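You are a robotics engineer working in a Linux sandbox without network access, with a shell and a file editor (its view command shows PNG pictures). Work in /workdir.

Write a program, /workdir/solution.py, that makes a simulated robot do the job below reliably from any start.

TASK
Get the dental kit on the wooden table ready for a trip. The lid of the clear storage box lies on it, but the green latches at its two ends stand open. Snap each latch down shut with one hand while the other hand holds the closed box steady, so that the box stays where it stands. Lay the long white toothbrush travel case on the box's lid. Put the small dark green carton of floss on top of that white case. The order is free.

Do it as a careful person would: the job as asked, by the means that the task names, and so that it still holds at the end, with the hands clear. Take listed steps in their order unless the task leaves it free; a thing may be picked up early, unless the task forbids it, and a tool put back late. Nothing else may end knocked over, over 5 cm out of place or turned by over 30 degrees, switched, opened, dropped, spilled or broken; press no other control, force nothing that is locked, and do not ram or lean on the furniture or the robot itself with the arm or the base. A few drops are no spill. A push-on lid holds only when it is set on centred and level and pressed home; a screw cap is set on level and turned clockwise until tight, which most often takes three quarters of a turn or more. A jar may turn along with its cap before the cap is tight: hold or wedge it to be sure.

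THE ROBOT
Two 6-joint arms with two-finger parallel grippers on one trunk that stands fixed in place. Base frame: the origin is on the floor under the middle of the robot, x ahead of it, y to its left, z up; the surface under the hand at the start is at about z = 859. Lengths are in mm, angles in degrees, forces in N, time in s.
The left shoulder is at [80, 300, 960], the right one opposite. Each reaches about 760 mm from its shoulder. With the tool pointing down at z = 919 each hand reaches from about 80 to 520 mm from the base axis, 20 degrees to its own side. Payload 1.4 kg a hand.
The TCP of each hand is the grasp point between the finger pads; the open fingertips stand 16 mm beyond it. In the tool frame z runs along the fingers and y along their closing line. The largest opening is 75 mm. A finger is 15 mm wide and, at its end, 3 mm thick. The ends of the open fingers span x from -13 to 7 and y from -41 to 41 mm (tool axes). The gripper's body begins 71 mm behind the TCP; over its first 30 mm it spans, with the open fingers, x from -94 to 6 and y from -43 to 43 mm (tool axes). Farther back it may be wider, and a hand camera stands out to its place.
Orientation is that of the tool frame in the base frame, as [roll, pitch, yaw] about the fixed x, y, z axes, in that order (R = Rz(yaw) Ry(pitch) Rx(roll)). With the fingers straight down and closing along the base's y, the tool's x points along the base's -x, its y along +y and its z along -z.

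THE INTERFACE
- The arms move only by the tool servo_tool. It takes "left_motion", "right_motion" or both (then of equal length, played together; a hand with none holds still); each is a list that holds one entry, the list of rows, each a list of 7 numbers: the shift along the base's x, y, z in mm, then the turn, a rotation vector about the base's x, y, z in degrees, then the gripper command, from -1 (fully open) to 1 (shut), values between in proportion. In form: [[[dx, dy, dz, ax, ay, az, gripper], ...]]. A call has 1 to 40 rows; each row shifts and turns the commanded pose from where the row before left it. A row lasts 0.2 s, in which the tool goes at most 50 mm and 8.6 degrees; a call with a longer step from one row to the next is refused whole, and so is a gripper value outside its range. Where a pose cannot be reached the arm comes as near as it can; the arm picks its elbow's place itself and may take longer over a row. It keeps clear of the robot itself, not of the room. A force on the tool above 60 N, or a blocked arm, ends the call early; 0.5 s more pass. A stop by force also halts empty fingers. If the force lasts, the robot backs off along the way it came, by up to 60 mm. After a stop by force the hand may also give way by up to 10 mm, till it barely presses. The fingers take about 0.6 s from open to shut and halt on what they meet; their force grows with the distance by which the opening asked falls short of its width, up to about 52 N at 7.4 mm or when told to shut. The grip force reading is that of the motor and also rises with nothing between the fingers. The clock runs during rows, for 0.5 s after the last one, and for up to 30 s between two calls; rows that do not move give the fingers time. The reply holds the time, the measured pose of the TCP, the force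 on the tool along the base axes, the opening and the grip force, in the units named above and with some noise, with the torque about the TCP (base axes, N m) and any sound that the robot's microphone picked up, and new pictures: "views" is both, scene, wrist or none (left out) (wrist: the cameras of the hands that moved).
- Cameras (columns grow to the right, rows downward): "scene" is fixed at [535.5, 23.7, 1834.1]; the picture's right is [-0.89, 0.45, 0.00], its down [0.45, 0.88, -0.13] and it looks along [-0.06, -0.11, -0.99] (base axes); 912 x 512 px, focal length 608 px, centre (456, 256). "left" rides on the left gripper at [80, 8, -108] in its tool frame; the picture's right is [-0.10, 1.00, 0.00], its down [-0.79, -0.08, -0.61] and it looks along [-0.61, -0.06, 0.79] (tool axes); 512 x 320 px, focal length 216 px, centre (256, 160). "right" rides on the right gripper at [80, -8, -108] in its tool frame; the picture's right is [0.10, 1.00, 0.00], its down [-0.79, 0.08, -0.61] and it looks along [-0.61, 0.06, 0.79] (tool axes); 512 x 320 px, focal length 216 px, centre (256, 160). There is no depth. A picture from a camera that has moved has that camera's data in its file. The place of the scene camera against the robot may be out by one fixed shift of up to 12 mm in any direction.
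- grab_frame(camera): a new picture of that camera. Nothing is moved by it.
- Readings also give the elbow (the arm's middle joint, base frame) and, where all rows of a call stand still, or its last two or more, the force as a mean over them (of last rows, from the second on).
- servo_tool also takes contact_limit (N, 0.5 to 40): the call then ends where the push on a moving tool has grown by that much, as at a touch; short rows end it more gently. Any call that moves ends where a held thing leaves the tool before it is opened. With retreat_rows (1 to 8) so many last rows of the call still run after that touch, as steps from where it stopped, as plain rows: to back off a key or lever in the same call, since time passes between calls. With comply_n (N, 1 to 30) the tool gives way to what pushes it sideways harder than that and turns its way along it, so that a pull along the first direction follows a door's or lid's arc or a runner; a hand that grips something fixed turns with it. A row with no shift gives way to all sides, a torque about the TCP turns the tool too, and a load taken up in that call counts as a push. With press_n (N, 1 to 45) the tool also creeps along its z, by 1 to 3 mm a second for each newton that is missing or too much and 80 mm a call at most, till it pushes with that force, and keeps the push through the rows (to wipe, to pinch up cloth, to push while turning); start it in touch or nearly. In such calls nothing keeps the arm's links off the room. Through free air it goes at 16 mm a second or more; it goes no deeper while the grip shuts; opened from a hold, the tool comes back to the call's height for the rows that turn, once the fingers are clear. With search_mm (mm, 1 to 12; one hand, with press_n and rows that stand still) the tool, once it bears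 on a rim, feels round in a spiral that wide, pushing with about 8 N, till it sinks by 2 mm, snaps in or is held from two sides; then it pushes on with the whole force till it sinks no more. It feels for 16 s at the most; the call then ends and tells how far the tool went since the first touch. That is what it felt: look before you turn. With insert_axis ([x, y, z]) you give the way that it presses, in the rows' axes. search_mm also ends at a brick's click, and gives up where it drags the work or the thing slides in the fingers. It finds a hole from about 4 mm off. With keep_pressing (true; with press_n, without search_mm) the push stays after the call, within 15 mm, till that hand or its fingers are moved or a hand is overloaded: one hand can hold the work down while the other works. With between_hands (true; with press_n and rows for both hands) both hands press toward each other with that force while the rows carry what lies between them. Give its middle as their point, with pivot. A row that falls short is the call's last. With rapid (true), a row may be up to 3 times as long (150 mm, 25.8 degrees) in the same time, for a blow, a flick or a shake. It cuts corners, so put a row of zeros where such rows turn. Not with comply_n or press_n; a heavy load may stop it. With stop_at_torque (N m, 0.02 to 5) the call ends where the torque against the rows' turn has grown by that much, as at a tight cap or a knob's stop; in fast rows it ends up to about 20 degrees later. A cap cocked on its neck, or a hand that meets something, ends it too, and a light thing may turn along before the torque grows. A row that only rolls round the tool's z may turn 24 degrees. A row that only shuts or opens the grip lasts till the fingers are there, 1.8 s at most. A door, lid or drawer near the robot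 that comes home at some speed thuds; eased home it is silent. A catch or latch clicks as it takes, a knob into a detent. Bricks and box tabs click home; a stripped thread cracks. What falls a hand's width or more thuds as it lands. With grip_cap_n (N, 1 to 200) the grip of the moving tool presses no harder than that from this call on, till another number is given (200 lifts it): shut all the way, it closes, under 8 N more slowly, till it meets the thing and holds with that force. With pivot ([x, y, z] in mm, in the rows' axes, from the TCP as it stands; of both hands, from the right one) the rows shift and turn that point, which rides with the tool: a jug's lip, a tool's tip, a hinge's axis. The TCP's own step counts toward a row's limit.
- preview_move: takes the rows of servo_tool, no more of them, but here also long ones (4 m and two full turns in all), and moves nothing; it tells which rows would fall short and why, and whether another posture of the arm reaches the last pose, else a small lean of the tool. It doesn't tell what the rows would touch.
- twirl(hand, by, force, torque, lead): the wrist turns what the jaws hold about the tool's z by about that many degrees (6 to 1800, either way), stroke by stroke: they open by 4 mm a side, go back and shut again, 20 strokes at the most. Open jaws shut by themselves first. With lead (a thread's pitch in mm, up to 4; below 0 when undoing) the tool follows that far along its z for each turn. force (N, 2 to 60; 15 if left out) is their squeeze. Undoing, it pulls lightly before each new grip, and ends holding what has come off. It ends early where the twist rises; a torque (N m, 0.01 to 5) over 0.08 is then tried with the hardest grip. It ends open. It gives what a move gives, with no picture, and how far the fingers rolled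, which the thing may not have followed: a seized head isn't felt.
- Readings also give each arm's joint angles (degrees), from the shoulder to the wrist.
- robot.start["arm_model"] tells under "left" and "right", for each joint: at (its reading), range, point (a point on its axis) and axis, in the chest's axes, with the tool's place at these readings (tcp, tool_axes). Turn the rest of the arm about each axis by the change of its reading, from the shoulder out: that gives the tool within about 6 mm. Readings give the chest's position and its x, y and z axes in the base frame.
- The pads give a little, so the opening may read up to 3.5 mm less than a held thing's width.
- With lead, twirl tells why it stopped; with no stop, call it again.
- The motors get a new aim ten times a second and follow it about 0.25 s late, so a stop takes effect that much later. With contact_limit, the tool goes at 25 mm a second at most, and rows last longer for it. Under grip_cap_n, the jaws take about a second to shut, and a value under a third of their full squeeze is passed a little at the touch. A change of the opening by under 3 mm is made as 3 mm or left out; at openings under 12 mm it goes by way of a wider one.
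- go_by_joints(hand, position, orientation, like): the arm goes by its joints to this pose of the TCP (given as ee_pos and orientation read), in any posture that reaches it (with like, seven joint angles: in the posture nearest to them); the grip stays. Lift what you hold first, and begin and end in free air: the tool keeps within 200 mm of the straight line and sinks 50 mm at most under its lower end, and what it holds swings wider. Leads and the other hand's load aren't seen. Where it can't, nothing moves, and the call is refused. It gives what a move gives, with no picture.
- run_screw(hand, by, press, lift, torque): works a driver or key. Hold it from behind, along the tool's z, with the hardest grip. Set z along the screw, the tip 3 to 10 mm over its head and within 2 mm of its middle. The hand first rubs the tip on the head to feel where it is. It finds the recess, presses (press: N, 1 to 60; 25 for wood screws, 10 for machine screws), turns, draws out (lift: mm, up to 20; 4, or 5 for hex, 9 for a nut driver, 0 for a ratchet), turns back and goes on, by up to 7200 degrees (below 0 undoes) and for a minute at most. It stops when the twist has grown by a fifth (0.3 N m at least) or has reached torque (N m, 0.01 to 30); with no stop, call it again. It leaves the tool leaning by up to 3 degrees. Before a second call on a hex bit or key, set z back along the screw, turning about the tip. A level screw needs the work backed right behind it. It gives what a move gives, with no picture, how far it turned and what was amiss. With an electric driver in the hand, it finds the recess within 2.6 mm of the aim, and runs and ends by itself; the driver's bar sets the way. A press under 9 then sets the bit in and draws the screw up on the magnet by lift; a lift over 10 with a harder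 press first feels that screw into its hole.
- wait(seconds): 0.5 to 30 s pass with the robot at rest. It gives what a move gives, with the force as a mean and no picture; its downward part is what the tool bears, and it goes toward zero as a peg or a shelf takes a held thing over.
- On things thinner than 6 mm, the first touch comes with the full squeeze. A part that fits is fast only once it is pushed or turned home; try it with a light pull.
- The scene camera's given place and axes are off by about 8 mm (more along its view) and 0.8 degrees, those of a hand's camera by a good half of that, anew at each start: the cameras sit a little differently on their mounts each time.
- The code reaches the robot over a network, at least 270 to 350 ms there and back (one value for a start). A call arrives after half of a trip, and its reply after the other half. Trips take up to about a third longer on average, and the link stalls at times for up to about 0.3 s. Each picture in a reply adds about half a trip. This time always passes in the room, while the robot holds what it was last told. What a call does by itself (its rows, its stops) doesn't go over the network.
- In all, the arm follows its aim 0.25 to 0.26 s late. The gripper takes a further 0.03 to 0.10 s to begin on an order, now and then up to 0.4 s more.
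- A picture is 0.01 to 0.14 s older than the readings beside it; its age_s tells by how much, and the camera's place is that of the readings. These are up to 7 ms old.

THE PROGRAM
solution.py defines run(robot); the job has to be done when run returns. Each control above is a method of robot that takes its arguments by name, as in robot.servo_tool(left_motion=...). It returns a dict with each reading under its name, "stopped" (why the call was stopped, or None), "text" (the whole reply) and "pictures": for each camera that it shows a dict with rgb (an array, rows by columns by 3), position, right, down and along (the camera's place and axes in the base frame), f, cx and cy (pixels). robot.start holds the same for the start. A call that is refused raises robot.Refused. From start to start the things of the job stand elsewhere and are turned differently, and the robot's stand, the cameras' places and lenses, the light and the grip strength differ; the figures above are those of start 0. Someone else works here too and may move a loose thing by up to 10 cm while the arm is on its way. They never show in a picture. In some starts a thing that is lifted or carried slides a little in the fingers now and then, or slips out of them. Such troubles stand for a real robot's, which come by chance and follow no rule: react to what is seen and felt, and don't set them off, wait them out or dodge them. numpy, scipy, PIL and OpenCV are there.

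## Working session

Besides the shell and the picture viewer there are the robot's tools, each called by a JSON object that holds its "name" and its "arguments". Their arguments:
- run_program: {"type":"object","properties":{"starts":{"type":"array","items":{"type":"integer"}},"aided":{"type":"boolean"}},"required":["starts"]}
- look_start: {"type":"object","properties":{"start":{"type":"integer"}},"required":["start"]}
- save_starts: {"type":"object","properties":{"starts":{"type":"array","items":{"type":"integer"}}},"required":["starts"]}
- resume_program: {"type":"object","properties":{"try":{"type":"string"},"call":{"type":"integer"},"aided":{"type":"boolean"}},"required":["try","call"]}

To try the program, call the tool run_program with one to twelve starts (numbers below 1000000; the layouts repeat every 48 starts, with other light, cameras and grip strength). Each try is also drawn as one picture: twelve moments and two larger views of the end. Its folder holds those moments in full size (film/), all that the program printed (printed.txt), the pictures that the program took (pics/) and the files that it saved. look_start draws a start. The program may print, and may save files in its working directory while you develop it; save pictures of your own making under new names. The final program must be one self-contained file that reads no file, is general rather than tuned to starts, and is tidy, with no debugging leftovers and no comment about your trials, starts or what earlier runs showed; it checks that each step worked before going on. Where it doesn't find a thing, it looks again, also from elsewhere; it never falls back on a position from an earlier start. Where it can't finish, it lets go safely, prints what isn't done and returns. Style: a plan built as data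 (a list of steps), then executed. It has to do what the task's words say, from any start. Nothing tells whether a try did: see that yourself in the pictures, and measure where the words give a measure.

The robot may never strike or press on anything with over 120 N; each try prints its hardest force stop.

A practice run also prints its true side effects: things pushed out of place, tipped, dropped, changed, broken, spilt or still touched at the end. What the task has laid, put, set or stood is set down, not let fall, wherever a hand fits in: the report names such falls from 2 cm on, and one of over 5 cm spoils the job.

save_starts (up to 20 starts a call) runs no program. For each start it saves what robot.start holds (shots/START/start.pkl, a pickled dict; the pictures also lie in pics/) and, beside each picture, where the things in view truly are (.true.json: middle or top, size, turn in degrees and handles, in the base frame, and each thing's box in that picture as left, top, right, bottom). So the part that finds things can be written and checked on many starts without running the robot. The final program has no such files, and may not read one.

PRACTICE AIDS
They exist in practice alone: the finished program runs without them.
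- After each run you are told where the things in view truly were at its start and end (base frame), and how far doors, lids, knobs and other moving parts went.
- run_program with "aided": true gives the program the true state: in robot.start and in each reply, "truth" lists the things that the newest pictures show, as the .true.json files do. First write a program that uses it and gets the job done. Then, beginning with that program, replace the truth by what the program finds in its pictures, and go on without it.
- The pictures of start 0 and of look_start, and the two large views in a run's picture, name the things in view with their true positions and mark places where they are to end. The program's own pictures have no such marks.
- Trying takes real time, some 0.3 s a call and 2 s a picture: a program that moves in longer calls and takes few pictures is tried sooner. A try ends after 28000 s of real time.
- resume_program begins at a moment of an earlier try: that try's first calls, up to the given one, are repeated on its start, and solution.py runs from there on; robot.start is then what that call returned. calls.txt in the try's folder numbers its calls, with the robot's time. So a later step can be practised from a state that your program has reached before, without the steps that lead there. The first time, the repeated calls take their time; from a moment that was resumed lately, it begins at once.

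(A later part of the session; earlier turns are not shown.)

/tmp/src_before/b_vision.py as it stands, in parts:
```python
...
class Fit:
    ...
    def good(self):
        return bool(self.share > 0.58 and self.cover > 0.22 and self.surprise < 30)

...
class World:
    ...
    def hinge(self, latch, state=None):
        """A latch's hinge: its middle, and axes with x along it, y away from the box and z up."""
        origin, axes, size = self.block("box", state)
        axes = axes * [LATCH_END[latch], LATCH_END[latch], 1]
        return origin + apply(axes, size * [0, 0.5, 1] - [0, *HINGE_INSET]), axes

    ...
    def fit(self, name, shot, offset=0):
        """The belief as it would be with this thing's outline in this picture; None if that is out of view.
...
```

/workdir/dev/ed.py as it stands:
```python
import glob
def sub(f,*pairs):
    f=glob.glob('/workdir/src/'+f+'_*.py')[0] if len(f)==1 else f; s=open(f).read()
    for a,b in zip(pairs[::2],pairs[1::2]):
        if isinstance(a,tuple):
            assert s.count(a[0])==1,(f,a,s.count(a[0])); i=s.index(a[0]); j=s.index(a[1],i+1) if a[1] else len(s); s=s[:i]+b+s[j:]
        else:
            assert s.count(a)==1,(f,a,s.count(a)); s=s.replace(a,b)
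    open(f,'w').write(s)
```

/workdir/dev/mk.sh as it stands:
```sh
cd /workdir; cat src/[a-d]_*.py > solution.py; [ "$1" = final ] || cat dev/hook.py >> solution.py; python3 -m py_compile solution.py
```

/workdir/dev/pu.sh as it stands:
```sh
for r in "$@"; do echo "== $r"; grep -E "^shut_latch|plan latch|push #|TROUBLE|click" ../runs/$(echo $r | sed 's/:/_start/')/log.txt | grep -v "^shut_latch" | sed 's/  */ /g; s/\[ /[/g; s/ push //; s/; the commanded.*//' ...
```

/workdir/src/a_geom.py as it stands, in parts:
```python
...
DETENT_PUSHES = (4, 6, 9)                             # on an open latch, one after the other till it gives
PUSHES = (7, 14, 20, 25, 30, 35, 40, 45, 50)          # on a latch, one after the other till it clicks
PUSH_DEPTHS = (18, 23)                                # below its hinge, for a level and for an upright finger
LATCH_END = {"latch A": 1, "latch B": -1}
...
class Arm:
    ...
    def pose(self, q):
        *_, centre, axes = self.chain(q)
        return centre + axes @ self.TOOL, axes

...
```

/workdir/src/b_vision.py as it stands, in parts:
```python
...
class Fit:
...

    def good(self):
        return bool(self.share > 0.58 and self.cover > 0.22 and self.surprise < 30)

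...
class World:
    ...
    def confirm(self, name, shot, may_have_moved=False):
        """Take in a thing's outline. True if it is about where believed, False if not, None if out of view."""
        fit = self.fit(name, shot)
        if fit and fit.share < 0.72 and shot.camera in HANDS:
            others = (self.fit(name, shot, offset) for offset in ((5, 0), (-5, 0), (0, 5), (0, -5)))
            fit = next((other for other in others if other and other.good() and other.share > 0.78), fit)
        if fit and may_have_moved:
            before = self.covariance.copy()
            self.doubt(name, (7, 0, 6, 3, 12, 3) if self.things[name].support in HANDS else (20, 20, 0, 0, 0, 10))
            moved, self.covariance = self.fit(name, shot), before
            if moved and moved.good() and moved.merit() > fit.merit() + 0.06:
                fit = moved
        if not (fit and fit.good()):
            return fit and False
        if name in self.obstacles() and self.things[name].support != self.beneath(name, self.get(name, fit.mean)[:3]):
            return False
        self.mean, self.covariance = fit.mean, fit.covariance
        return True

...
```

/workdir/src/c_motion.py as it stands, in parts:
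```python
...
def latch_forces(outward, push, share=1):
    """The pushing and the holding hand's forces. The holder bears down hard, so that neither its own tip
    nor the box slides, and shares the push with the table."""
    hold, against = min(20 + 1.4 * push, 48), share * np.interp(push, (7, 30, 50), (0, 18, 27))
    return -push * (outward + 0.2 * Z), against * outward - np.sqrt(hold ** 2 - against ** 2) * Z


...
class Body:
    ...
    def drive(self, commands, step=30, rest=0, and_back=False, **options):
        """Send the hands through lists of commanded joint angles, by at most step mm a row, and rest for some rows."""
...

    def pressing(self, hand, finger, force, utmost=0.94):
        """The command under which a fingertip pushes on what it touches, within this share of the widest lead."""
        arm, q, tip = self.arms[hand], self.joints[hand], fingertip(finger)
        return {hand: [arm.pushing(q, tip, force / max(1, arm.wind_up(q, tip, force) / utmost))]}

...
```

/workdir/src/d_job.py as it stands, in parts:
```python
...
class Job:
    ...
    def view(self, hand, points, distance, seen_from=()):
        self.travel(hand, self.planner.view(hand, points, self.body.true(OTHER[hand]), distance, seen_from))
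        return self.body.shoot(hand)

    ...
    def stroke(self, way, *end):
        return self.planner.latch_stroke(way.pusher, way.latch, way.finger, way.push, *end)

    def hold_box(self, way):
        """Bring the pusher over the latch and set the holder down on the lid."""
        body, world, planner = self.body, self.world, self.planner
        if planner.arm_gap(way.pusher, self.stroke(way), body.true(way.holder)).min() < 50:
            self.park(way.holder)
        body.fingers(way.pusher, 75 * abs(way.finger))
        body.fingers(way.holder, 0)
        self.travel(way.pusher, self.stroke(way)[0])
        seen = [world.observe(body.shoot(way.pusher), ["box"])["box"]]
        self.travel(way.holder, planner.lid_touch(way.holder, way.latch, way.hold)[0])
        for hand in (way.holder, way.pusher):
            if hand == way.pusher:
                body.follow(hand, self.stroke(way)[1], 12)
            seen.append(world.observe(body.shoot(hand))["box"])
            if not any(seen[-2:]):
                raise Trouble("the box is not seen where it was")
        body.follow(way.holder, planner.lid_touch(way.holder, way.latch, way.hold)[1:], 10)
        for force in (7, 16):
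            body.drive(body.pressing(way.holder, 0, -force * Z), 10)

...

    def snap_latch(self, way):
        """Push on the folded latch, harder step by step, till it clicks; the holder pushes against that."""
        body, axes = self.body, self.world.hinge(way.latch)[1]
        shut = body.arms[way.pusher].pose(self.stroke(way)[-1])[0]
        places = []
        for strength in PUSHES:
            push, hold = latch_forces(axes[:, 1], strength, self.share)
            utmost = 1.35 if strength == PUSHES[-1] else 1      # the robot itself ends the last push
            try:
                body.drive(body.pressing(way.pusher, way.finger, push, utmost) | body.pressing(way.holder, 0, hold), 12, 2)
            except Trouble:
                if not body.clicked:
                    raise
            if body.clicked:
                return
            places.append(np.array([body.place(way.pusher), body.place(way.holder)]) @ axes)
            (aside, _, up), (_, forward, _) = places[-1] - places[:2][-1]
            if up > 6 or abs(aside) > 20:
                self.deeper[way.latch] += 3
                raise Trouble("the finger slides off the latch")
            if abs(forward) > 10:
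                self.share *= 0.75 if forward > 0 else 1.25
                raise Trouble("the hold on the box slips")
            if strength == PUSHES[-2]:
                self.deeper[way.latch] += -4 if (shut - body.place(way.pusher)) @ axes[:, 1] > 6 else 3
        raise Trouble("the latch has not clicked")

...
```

```bash
cd /workdir/dev && grep -n "observe\|find\|TROUBLE" ../runs/032_start75/log.txt | sed -n '14,42p' | cut -c1-190; python3 show.py 3 1 after 032:75/16,17,18,19,20,21
```

```text
20:   13 observe #21 right [] [ 0.5  3.7 -3.6] bo 99/93/5 lo 96/78/1 fl 100/65/1 ca 89/82/2 te 94/64/3 
22:   14 observe #23 left [] [-0.3  0.7  1.2] bo 100/94/1 fl 100/79/1 
37:   15 observe #41 right [['box']] [1.6 0.4 1.8] bo 100/94/0 bo 100/94/0 ca 100/96/1 te 62/60/0 te 62/60/0 te 62/60/0 te 62/60/0 te 62/60/0 
38:   16 observe #43 left [] [-3.6  0.9 -4.1] fl 100/82/1 te 100/89/3 
40:   17 observe #45 right [] [ 0.5 -1.6 -0.2] bo 100/94/0 ca 97/92/0 te 61/61/0 te 61/61/0 te 61/61/0 te 61/61/0 te 61/60/0 
48:TROUBLE a move ended early (stopped in row 7 (left hand): the arm was blocked (hand on something outside); the commanded pose is now the measured one) #53
57:   18 observe #65 scene [{'tester', 'box', 'lozenges', 'floss', 'case'}]  bo 90/70/1 bo 90/70/0 lo 93/81/0 lo 82/81/0 fl 84/80/4 fl 98/84/0 ca 91/88/1 ca 100/89/0 te 93/74/0 te 93/74/0 
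59:   19 observe #69 right [['box']] [-1.1  0.5  0.4] bo!54/43/0 bo!54/43/0 bo!52/42/0 bo!50/42/0 bo!38/43/0 bo!23/46/0 ca 97/90/0 te 62/58/2 te 62/58/2 te 64/58/2 te 62/58/2 te 62/58/2 
60:   20 observe #71 left [] [0.1 1.5 1.4] fl 100/83/3 
61:TROUBLE the box is not seen where it was #71
67:   21 observe #77 scene [{'tester', 'box', 'lozenges', 'floss', 'case'}]  bo 90/69/0 bo 90/70/0 lo 93/81/0 lo 93/80/0 fl 98/82/0 fl 98/84/0 ca 100/89/0 ca 100/90/0 te 91/74/0 te 95/73/0 
69:   22 observe #81 right [['box']] [ 0.1  0.1 -1.5] bo!52/47/0 bo!55/50/5 bo!45/46/0 bo!45/46/0 bo!20/48/1 bo!55/49/0 ca 96/91/0 te!57/56/1 te!57/56/1 te!57/56/1 te!57/56/1 te!57/56/1 
70:   23 observe #83 left [] [-0.9 -1.1  1.1] fl 100/85/1 te 100/91/1 
71:TROUBLE the box is not seen where it was #83
77:   24 observe #89 scene [{'tester', 'box', 'lozenges', 'floss', 'case'}]  bo 90/68/0 bo 92/69/0 lo 95/81/0 lo 95/82/0 fl 98/83/0 fl 98/84/0 ca 100/89/0 ca 100/89/0 te 91/74/0 te 93/73/0 
79:   25 observe #93 right [['box']] [ 0.3 -0.5  1.4] bo!43/47/0 bo!55/49/5 bo!45/47/0 bo!45/47/0 bo!45/47/0 bo!51/48/0 ca 100/95/1 te 58/55/1 te 58/55/1 te 58/55/1 te 58/55/1 te 58/55/1 
80:   26 observe #95 left [] [-3.  -2.6 -0.1] fl 100/84/2 te 95/91/3 
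81:TROUBLE the box is not seen where it was #95
87:   27 observe #101 scene [{'tester', 'box', 'lozenges', 'floss', 'case'}]  bo 88/67/0 bo 91/68/0 lo 95/81/0 lo 95/83/0 fl 98/83/0 fl 98/84/0 ca 100/89/0 ca 100/89/0 te 93/73/0 te 91/73/0 
89:   28 observe #104 right [['case']] [ 0.3  1.5 -1.6] fi 96/86/0 te!52/44/0 te!52/44/0 te!52/44/0 te!52/44/0 te!52/44/0 ca 100/97/1 ca 100/97/0 
91:   29 observe #106 right [['case']] [0.2 1.  0.6] fi 98/85/0 te!50/45/0 te!50/45/0 te!50/45/0 te!50/45/0 te!50/45/0 ca 100/97/1 ca 100/96/0 
93:   30 observe #108 right [['case']] [-0.4  0.4 -0.2] fi 97/89/0 ca 100/96/1 ca 100/96/0 
98:   31 observe #111 scene [['box']]  bo 94/66/0 bo 93/67/0 lo 95/83/0 fl 98/84/0 ca 71/61/0 te 93/73/0 
100:   32 observe #113 right [['case']] [ 1.5 -4.5 -2.9] fl 98/43/4 ca 96/89/1 ca 96/90/0 
102:   33 observe #117 right [['case']] [-1.3  1.7  1. ] fl 98/42/1 ca 96/88/0 ca 100/88/0 
110:   34 observe #122 scene [{'tester', 'box', 'lozenges', 'floss', 'case'}]  bo 96/66/0 bo 93/66/0 lo 93/83/0 lo 93/83/0 fl 96/83/0 fl 96/85/0 ca 95/95/1 ca 95/96/0 te 93/73/0 te 93/73/0 
116:   35 observe #125 left [['floss']] [ 0.8  1.8 -2.5] fi 100/90/0 lo 95/86/1 ca!49/89/2 ca!49/89/2 ca!49/89/2 ca!49/89/2 ca!49/89/2 fl 95/66/3 fl 95/67/0 
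118:   36 observe #127 left [['floss']] [0.9 0.  0.4] fi 97/89/0 lo 80/83/0 ca!10/54/0 ca!10/54/0 ca!0/54/0 ca!0/53/0 ca!0/54/0 fl!2/0/0 fl!2/0/0 fl!2/0/0 fl!2/0/0 fl!2/0/0 fl!21/12/6 
119:   37 find #127 left ['floss'] [0. 0. 0.] False
```

View /workdir/dev/z.png

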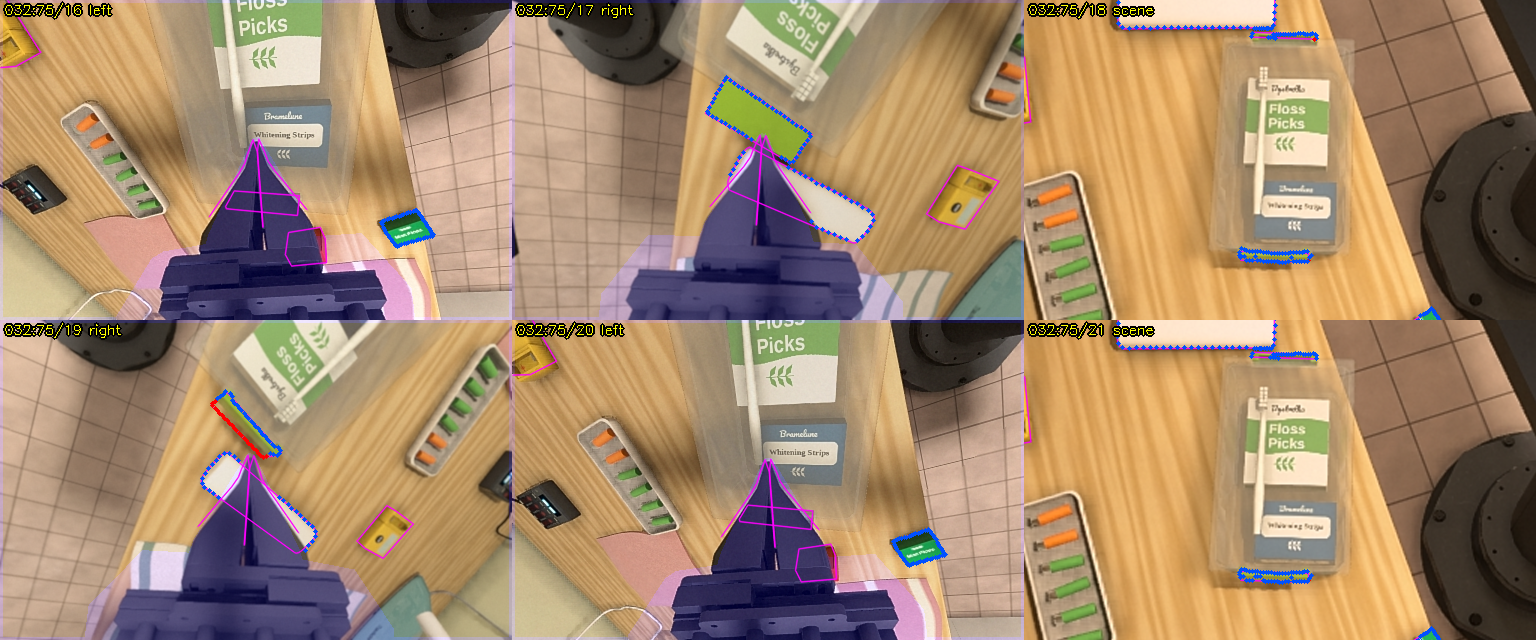

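```bash
cd /workdir/dev && python3 - <<'E'
from ed import sub
sub('b','''    def good(self):
        return bool(self.share > 0.58 and''','''    def good(self, share=0.58):
        return bool(self.share > share and''',
"            return fit and False\n","            return False if fit and not fit.good(0.4) else None\n",
"False if not, None if out of view.","False if not, None if the view is too poor.")
sub('d',"            if not any(seen[-2:]):","            if False in seen[-2:] and True not in seen[-2:]:",
('    def snap_latch','            places.append'),
'''    def snap_latch(self, way):
        """Lean on the folded latch and give it ever harder pushes till it clicks; the holder pushes against that."""
        body, axes = self.body, self.world.hinge(way.latch)[1]
        shut = body.arms[way.pusher].pose(self.stroke(way)[-1])[0]
        places = []
        for strength, utmost in PUSHES:
            push, hold = latch_forces(axes[:, 1], strength, self.share)
            try:
                body.drive(body.pressing(way.pusher, way.finger, push, utmost)
                           | body.pressing(way.holder, 0, hold, min(utmost, 0.94)), 15, rest=3, and_back=bool(places))
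            except Trouble:
                if not body.clicked:
                    raise
            if body.clicked:
                return
''',"places[-1] - places[:2][-1]","places[-1] - places[0]","if strength == PUSHES[-2]:","if len(places) == len(PUSHES) - 1:")
sub('c',"utmost=0.94):","utmost=0.65):")
sub('a',("PUSHES = (7, 14","PUSH_DEPTHS"),'''# On a folded latch till it clicks: the force, and the share of the widest lead that it may take.
# The first one lasts; the robot itself ends the last one.
PUSHES = ((8, 0.65), (18, 1), (26, 1), (33, 1), (40, 1), (46, 1), (52, 1.35))
''')
E
cd .. && sh dev/mk.sh
```

```text
(no output)
```

{"name": "run_program", "arguments": {"starts": [57,75,76,59,61], "aided": true}}

```text
start 57: the program ran to its end; ended at 298 s after 121 calls; force stops 0; side effects: none; picture: runs/033_start57/film.png
truly, at the start (base frame, mm): clear storage box middle [516.0, 36.0, 892.0], turned -123.0 degrees; clear box front latch middle [400.0, 117.0, 939.0], turned to 90.0 degrees (shut 0.0, open 90.0); clear box back latch middle [638.0, -36.0, 939.0], turned to 90.0 degrees (shut 0.0, open 90.0); toothbrush travel case middle [494.0, -182.0, 873.0], turned 72.0 degrees; clear box lid middle [516.0, 36.0, 932.0], turned -123.0 degrees; mint floss pack middle [579.0, 294.0, 866.0], turned 3.0 degrees; throat lozenges pack middle [564.0, 248.0, 877.0], turned 179.0 degrees; guest towel middle [593.0, -449.0, 857.0], its own corners [[340.0, -286.0, 857.0], [327.0, -577.0, 860.0], [829.0, -603.0, 857.0], [842.0, -311.0, 858.0]], 100% lying open; whitening strips box middle [449.0, 61.0, 876.0], turned -123.0 degrees; toothbrush middle [542.0, 55.0, 899.0], turned -123.0 degrees; floss picks box middle [549.0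, 14.0, 876.0], turned -123.0 degrees; battery tester button middle [733.0, -165.0, 877.0], slid to -0.0 (shut 0.0, open 2.0); rechargeable battery middle [732.0, 155.0, 867.0], turned -95.0 degrees; cotton scarf middle [617.0, 600.0, 857.0], its own corners [[369.0, 860.0, 857.0], [364.0, 363.0, 859.0], [863.0, 345.0, 857.0], [868.0, 842.0, 858.0]], 100% lying open; rechargeable battery middle [731.0, 124.0, 867.0], turned -91.0 degrees; battery tester middle [750.0, -153.0, 868.0], turned -99.0 degrees
truly, at the end (base frame, mm): clear storage box middle [512.0, 33.0, 892.0], turned -124.0 degrees; clear box front latch middle [405.0, 111.0, 920.0], turned to -0.0 degrees (shut 0.0, open 90.0); clear box back latch middle [626.0, -38.0, 920.0], turned to -0.0 degrees (shut 0.0, open 90.0); toothbrush travel case middle [506.0, 36.0, 955.0], turned 75.0 degrees; clear box lid middle [512.0, 33.0, 932.0], turned -124.0 degrees; mint floss pack middle [505.0, 36.0, 981.0], turned -7.0 degrees; throat lozenges pack middle [564.0, 248.0, 877.0], turned 179.0 degrees; guest towel middle [593.0, -449.0, 857.0], its own corners [[340.0, -286.0, 857.0], [327.0, -577.0, 860.0], [829.0, -603.0, 857.0], [842.0, -311.0, 858.0]], 100% lying open; whitening strips box middle [446.0, 59.0, 876.0], turned -124.0 degrees; cotton scarf middle [617.0, 600.0, 857.0], its own corners [[369.0, 860.0, 857.0], [364.0, 363.0, 859.0], [863.0, 345.0, 857.0], [868.0, 842.0, 858.0]], 100% lying open
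truly, parts that move: clear box front latch turns from 0 (shut) to 90 (open) degrees: 90 at the start, 0 to 90 on the way, -0 at the end; clear box back latch turns from 0 (shut) to 90 (open) degrees: 90 at the start, -0 to 90 on the way, -0 at the end; battery tester button slides from 0 (shut) to 2 (open) mm: -0 at the start, -0 to -0 on the way, -0 at the end

start 75: the program ran to its end; ended at 277 s after 112 calls; force stops 0; side effects: none; picture: runs/033_start75/film.png
truly, at the start (base frame, mm): clear storage box middle [489.0, -58.0, 885.0], turned 157.0 degrees; clear box front latch middle [548.0, 71.0, 932.0], turned to 90.0 degrees (shut 0.0, open 90.0); clear box back latch middle [438.0, -190.0, 932.0], turned to 90.0 degrees (shut 0.0, open 90.0); toothbrush travel case middle [527.0, -285.0, 867.0], turned 69.0 degrees; clear box lid middle [489.0, -58.0, 926.0], turned 157.0 degrees; mint floss pack middle [415.0, 193.0, 860.0], turned -168.0 degrees; throat lozenges pack middle [546.0, 184.0, 872.0], turned 177.0 degrees; floss picks box middle [473.0, -94.0, 869.0], turned 157.0 degrees; toothbrush middle [512.0, -80.0, 893.0], turned 157.0 degrees; whitening strips box middle [502.0, 13.0, 869.0], turned 157.0 degrees; cotton scarf middle [674.0, 489.0, 851.0], its own corners [[432.0, 754.0, 851.0], [415.0, 258.0, 853.0], [914.0, 228.0, 851.0], [930.0, 724.0, 851.0]], 100% lying open; guest towel middle [625.0, -560.0, 851.0], its own corners [[376.0, -391.0, 851.0], [356.0, -681.0, 854.0], [857.0, -719.0, 851.0], [876.0, -428.0, 852.0]], 100% lying open; battery tester button middle [771.0, -279.0, 870.0], slid to -0.0 (shut 0.0, open 2.0); battery tester middle [789.0, -268.0, 861.0], turned -101.0 degrees; rechargeable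 battery middle [770.0, -114.0, 861.0], turned -89.0 degrees; rechargeable battery middle [772.0, -83.0, 861.0], turned -93.0 degrees
truly, at the end (base frame, mm): clear storage box middle [489.0, -56.0, 885.0], turned 157.0 degrees; clear box front latch middle [545.0, 65.0, 914.0], turned to -0.0 degrees (shut 0.0, open 90.0); clear box back latch middle [443.0, -181.0, 914.0], turned to -0.0 degrees (shut 0.0, open 90.0); toothbrush travel case middle [486.0, -52.0, 948.0], turned 158.0 degrees; clear box lid middle [489.0, -56.0, 926.0], turned 157.0 degrees; mint floss pack middle [487.0, -54.0, 975.0], turned 100.0 degrees; throat lozenges pack middle [546.0, 184.0, 872.0], turned 177.0 degrees; floss picks box middle [474.0, -93.0, 869.0], turned 157.0 degrees; guest towel middle [625.0, -560.0, 851.0], its own corners [[376.0, -391.0, 851.0], [356.0, -681.0, 854.0], [857.0, -719.0, 851.0], [876.0, -428.0, 852.0]], 100% lying open; toothbrush middle [512.0, -79.0, 893.0], turned 157.0 degrees
truly, parts that move: clear box front latch turns from 0 (shut) to 90 (open) degrees: 90 at the start, -0 to 90 on the way, -0 at the end; clear box back latch turns from 0 (shut) to 90 (open) degrees: 90 at the start, -0 to 90 on the way, -0 at the end; battery tester button slides from 0 (shut) to 2 (open) mm: -0 at the start, -0 to -0 on the way, -0 at the end

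start 76: the program ran to its end; ended at 312 s after 131 calls; force stops 0; side effects: none; picture: runs/033_start76/film.png
truly, at the start (base frame, mm): clear storage box middle [538.0, 1.0, 901.0], turned 141.0 degrees; clear box front latch middle [631.0, 109.0, 948.0], turned to 90.0 degrees (shut 0.0, open 90.0); clear box back latch middle [454.0, -112.0, 948.0], turned to 90.0 degrees (shut 0.0, open 90.0); toothbrush travel case middle [470.0, -253.0, 882.0], turned 77.0 degrees; clear box lid middle [538.0, 1.0, 941.0], turned 141.0 degrees; mint floss pack middle [467.0, 225.0, 875.0], turned -67.0 degrees; throat lozenges pack middle [539.0, 245.0, 887.0], turned 177.0 degrees; whitening strips box middle [570.0, 65.0, 885.0], turned 141.0 degrees; floss picks box middle [513.0, -30.0, 885.0], turned 141.0 degrees; guest towel middle [592.0, -498.0, 866.0], its own corners [[343.0, -328.0, 866.0], [323.0, -619.0, 869.0], [823.0, -658.0, 866.0], [844.0, -367.0, 867.0]], 100% lying open; cotton scarf middle [642.0, 550.0, 866.0], its own corners [[401.0, 816.0, 866.0], [383.0, 320.0, 868.0], [882.0, 289.0, 866.0], [899.0, 785.0, 867.0]], 100% lying open; toothbrush middle [554.0, -27.0, 908.0], turned 141.0 degrees; rechargeable battery middle [746.0, 102.0, 876.0], turned -97.0 degrees; rechargeable battery middle [744.0, 71.0, 876.0], turned -93.0 degrees; rechargeable battery middle [743.0, 40.0, 876.0], turned -89.0 degrees; battery dish middle [742.0, 24.0, 875.0], turned -93.0 degrees
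truly, at the end (base frame, mm): clear storage box middle [539.0, 2.0, 901.0], turned 141.0 degrees; clear box front latch middle [626.0, 103.0, 929.0], turned to -0.0 degrees (shut 0.0, open 90.0); clear box back latch middle [460.0, -105.0, 929.0], turned to -0.0 degrees (shut 0.0, open 90.0); toothbrush travel case middle [536.0, 2.0, 963.0], turned 140.0 degrees; clear box lid middle [539.0, 2.0, 941.0], turned 141.0 degrees; mint floss pack middle [519.0, -11.0, 988.0], turned -124.0 degrees; throat lozenges pack middle [539.0, 245.0, 887.0], turned 177.0 degrees; guest towel middle [592.0, -498.0, 866.0], its own corners [[343.0, -328.0, 866.0], [323.0, -619.0, 869.0], [823.0, -658.0, 866.0], [844.0, -367.0, 867.0]], 100% lying open; cotton scarf middle [642.0, 550.0, 866.0], its own corners [[401.0, 816.0, 866.0], [383.0, 320.0, 868.0], [882.0, 289.0, 866.0], [899.0, 785.0, 867.0]], 100% lying open
truly, parts that move: clear box front latch turns from 0 (shut) to 90 (open) degrees: 90 at the start, -0 to 90 on the way, -0 at the end; clear box back latch turns from 0 (shut) to 90 (open) degrees: 90 at the start, -0 to 90 on the way, -0 at the end; battery tester button slides from 0 (shut) to 2 (open) mm: -0 at the start, -0 to -0 on the way, -0 at the end

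start 59: the program ran to its end; ended at 252 s after 105 calls; force stops 0; side effects: none; picture: runs/033_start59/film.png
truly, at the start (base frame, mm): clear storage box middle [523.0, -49.0, 885.0], turned -100.0 degrees; clear box front latch middle [384.0, -19.0, 932.0], turned to 90.0 degrees (shut 0.0, open 90.0); clear box back latch middle [663.0, -70.0, 932.0], turned to 90.0 degrees (shut 0.0, open 90.0); toothbrush travel case middle [573.0, -217.0, 866.0], turned 101.0 degrees; clear box lid middle [523.0, -49.0, 926.0], turned -100.0 degrees; mint floss pack middle [475.0, 166.0, 860.0], turned -115.0 degrees; throat lozenges pack middle [569.0, 205.0, 870.0], turned 179.0 degrees; whitening strips box middle [451.0, -51.0, 869.0], turned -100.0 degrees; floss picks box middle [562.0, -56.0, 869.0], turned -100.0 degrees; toothbrush middle [540.0, -22.0, 893.0], turned -100.0 degrees; cotton scarf middle [656.0, 515.0, 851.0], its own corners [[404.0, 771.0, 851.0], [406.0, 275.0, 853.0], [906.0, 263.0, 851.0], [904.0, 760.0, 851.0]], 100% lying open; guest towel middle [647.0, -534.0, 851.0], its own corners [[391.0, -375.0, 851.0], [383.0, -666.0, 854.0], [884.0, -685.0, 851.0], [893.0, -394.0, 852.0]], 100% lying open; battery tester button middle [783.0, -249.0, 870.0], slid to -0.0 (shut 0.0, open 2.0); battery tester middle [800.0, -236.0, 861.0], turned -99.0 degrees; rechargeable battery middle [775.0, -84.0, 861.0], turned -87.0 degrees; rechargeable battery middle [777.0, 71.0, 861.0], turned -95.0 degrees
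truly, at the end (base frame, mm): clear storage box middle [523.0, -51.0, 885.0], turned -100.0 degrees; clear box front latch middle [393.0, -22.0, 914.0], turned to -0.0 degrees (shut 0.0, open 90.0); clear box back latch middle [655.0, -70.0, 914.0], turned to -0.0 degrees (shut 0.0, open 90.0); toothbrush travel case middle [517.0, -40.0, 948.0], turned 86.0 degrees; clear box lid middle [523.0, -51.0, 926.0], turned -100.0 degrees; mint floss pack middle [521.0, -35.0, 974.0], turned -158.0 degrees; throat lozenges pack middle [569.0, 205.0, 870.0], turned 179.0 degrees; whitening strips box middle [451.0, -53.0, 869.0], turned -100.0 degrees; guest towel middle [647.0, -534.0, 851.0], its own corners [[391.0, -375.0, 851.0], [383.0, -666.0, 854.0], [884.0, -685.0, 851.0], [893.0, -394.0, 852.0]], 100% lying open
truly, parts that move: clear box front latch turns from 0 (shut) to 90 (open) degrees: 90 at the start, -0 to 90 on the way, -0 at the end; clear box back latch turns from 0 (shut) to 90 (open) degrees: 90 at the start, -0 to 90 on the way, -0 at the end; battery tester button slides from 0 (shut) to 2 (open) mm: -0 at the start, -0 to -0 on the way, -0 at the end

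start 61: the program ran to its end; ended at 247 s after 99 calls; force stops 0; side effects: none; picture: runs/033_start61/film.png
truly, at the start (base frame, mm): clear storage box middle [501.0, -56.0, 902.0], turned 100.0 degrees; clear box front latch middle [642.0, -37.0, 949.0], turned to 90.0 degrees (shut 0.0, open 90.0); clear box back latch middle [362.0, -85.0, 949.0], turned to 90.0 degrees (shut 0.0, open 90.0); toothbrush travel case middle [535.0, -270.0, 883.0], turned -103.0 degrees; clear box lid middle [501.0, -56.0, 942.0], turned 100.0 degrees; mint floss pack middle [535.0, 159.0, 876.0], turned 104.0 degrees; throat lozenges pack middle [564.0, 209.0, 887.0], turned 174.0 degrees; toothbrush middle [494.0, -88.0, 909.0], turned 100.0 degrees; floss picks box middle [462.0, -63.0, 886.0], turned 100.0 degrees; cotton scarf middle [681.0, 509.0, 867.0], its own corners [[456.0, 789.0, 867.0], [408.0, 295.0, 869.0], [904.0, 233.0, 867.0], [952.0, 727.0, 868.0]], 100% lying open; guest towel middle [565.0, -534.0, 867.0], its own corners [[327.0, -350.0, 867.0], [289.0, -639.0, 870.0], [786.0, -708.0, 867.0], [825.0, -419.0, 868.0]], 100% lying open; whitening strips box middle [568.0, -30.0, 886.0], turned 100.0 degrees; battery tester button middle [729.0, -264.0, 887.0], slid to -0.0 (shut 0.0, open 2.0); rechargeable battery middle [756.0, 55.0, 877.0], turned -100.0 degrees; battery tester middle [747.0, -253.0, 878.0], turned -104.0 degrees
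truly, at the end (base frame, mm): clear storage box middle [501.0, -56.0, 902.0], turned 100.0 degrees; clear box front latch middle [633.0, -38.0, 930.0], turned to -0.0 degrees (shut 0.0, open 90.0); clear box back latch middle [370.0, -83.0, 930.0], turned to -0.0 degrees (shut 0.0, open 90.0); toothbrush travel case middle [502.0, -53.0, 965.0], turned -80.0 degrees; clear box lid middle [501.0, -56.0, 942.0], turned 100.0 degrees; mint floss pack middle [501.0, -57.0, 991.0], turned 26.0 degrees; guest towel middle [565.0, -534.0, 867.0], its own corners [[327.0, -350.0, 867.0], [289.0, -639.0, 870.0], [786.0, -708.0, 867.0], [825.0, -419.0, 868.0]], 100% lying open; throat lozenges pack middle [564.0, 209.0, 887.0], turned 174.0 degrees; toothbrush middle [494.0, -88.0, 909.0], turned 100.0 degrees; floss picks box middle [461.0, -63.0, 886.0], turned 100.0 degrees
truly, parts that move: clear box front latch turns from 0 (shut) to 90 (open) degrees: 90 at the start, -0 to 90 on the way, -0 at the end; clear box back latch turns from 0 (shut) to 90 (open) degrees: 90 at the start, -0 to 90 on the way, -0 at the end; battery tester button slides from 0 (shut) to 2 (open) mm: -0 at the start, -0 to -0 on the way, -0 at the end
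```

```bash
cd /workdir/dev && sed -i 's/grep -v "^shut_latch"/grep -v "^shut_latch\\|None"/' pu.sh; sh pu.sh 033:57 033:75 033:76 033:59 033:61; grep -h "fingers" ../runs/033*/log.txt | tr '\n' ';' | sed 's/  *fingers//g'
```

```text
== 033:57
 plan latch A left right 0 [-31.8 -32.8 88.2 0.5] [47.1 -2. -14.8 -13.6 -118.3]
#32 [-1.1 9.4 -26.1] [1 4 0] [-17.2 -115.6 -3.7] [0 -1 25]
#33 [1. 8.4 -26.3] [1 4 -1] [-17.1 -116.3 -4.2] [-1 1 25]
#34 [0.9 7.1 -26. ] [-2 8 -1] [-17.7 -117.1 -5.2] [1 -1 25]
#35 [1.6 3.8 -27.8] [-1 -2 -4] [-17.3 -116.4 -5.4] [-4 2 24]
 plan latch B right left 0 [55.2 -23.3 -41.6 8.5] [-6.2 -17.5 77.7 8.7 -171.8]
#58 [9.4 6.8 -23.6] [-1 8 1] [7.9 -177.5 -8.5] [0 0 30]
#59 [10.7 1.1 -29. ] [9 -4 0] [5.9 -178.5 -8.4] [0 -2 29]
TROUBLE the case is not seen where it was #72
== 033:75
 plan latch A left right 0 [-30.3 -5.1 94.4 -1.4] [12.2 -12.3 -4.8 -1.2 -172.3]
#30 [-2.8 6.7 -30.4] [-5 5 -2] [-0.8 -177.3 -4.3] [1 0 31]
#31 [-3.6 5.3 -32.8] [-4 5 -3] [-1.6 -177.3 -4.8] [0 -2 28]
#32 [-3.9 0.1 -35.2] [-3 4 -1] [-1.4 -177.7 -4.3] [-2 -1 30]
 plan latch B right left 0 [19.6 -6.5 -85.9 0.3] [-14.7 -9.8 68.6 10.4 -172.4]
#51 [0.1 10.4 -28.3] [1 6 1] [18.9 -171.3 -12. ] [-2 -1 28]
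#52 [0.6 8.2 -31.5] [-3 5 1] [19.3 -171.7 -12.5] [6 -2 25]
#53 [1.5 3.8 -34.1] [2 5 -3] [19.1 -174.1 -13. ] [4 -1 26]
== 033:76
 plan latch A left right 0 [-34.9 -18.5 98.9 -3.6] [8.7 -21.1 -58.7 -3.9 -171.6]
#30 [-6.7 7.1 -27.2] [-2 5 0] [-6.5 -176.8 -6.5] [-2 -3 27]
#31 [-7.6 3. -29.9] [-9 -1 -2] [-7.5 -176.5 -6.1] [-2 -6 26]
 plan latch B right left 0 [29.9 -20.5 -94. -0.7] [-37.8 -10.2 38.8 14.4 -138.9]
#50 [-0.5 7. -26.9] [2 8 2] [19.5 -140.5 -6.1] [0 -1 25]
#51 [-0.6 3.5 -28.3] [0 4 0] [19.9 -140.8 -8.8] [5 2 24]
== 033:59
 plan latch A left right 0 [-6.3 -31.1 -166.7 -0.6] [54.1 -2.7 -3.5 -4.2 -132.1]
#30 [1.2 8.6 -27.9] [0 7 0] [-6.7 -133.1 -3.2] [0 0 22]
#31 [1.2 7.9 -29. ] [0 8 1] [-7. -133.4 -3.3] [1 0 21]
#32 [0.7 3.5 -29.1] [-1 6 -1] [-7. -134.8 -2.1] [-2 2 21]
 plan latch B right left -1 [74.2 -23.9 14.5 22.6] [-5.5 -17.1 -160.9 22.4 -185.3]
#51 [22.4 8.4 -22.6] [2 -1 0] [16.6 -190.1 -5. ] [-1 0 29]
#52 [22.2 7.8 -22.2] [3 -4 1] [16.9 -190.6 -4.8] [1 2 31]
#53 [22. 3.9 -23.2] [2 -3 -1] [16.1 -190.8 -5.2] [-4 -7 26]
== 033:61
 plan latch A left right 1 [-74.1 -18.4 -30.7 -22.4] [13.2 -20.4 -55.6 -21.3 -176.4]
#30 [-22.5 4.1 -24.6] [0 4 1] [-15.8 -180.8 -6.1] [-1 3 28]
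 plan latch B left right 0 [-19.9 -33.1 -166.3 6. ] [49.7 -1.9 2.1 4.4 -134.9]
#50 [8. 6.1 -26.7] [-2 5 0] [1. -133.9 0.7] [0 4 22]
 0 50.4 14.3; 72 72.4 0.1; 0 45.1 5.8; 67 67.2 0.1; 0 48.9 16.3; 71 71.0 0.1; 0 42.6 5.1; 65 64.7 0.1; 0 50.4 13.8; 72 72.5 0.0; 0 44.2 7.3; 66 66.1 0.0; 0 51.4 16.5; 73 73.3 0.1; 0 28.7 7.0; 51 50.8 0.1; 0 48.3 14.4; 70 70.2 0.0; 0 43.5 6.0; 66 65.6 0.1;
```

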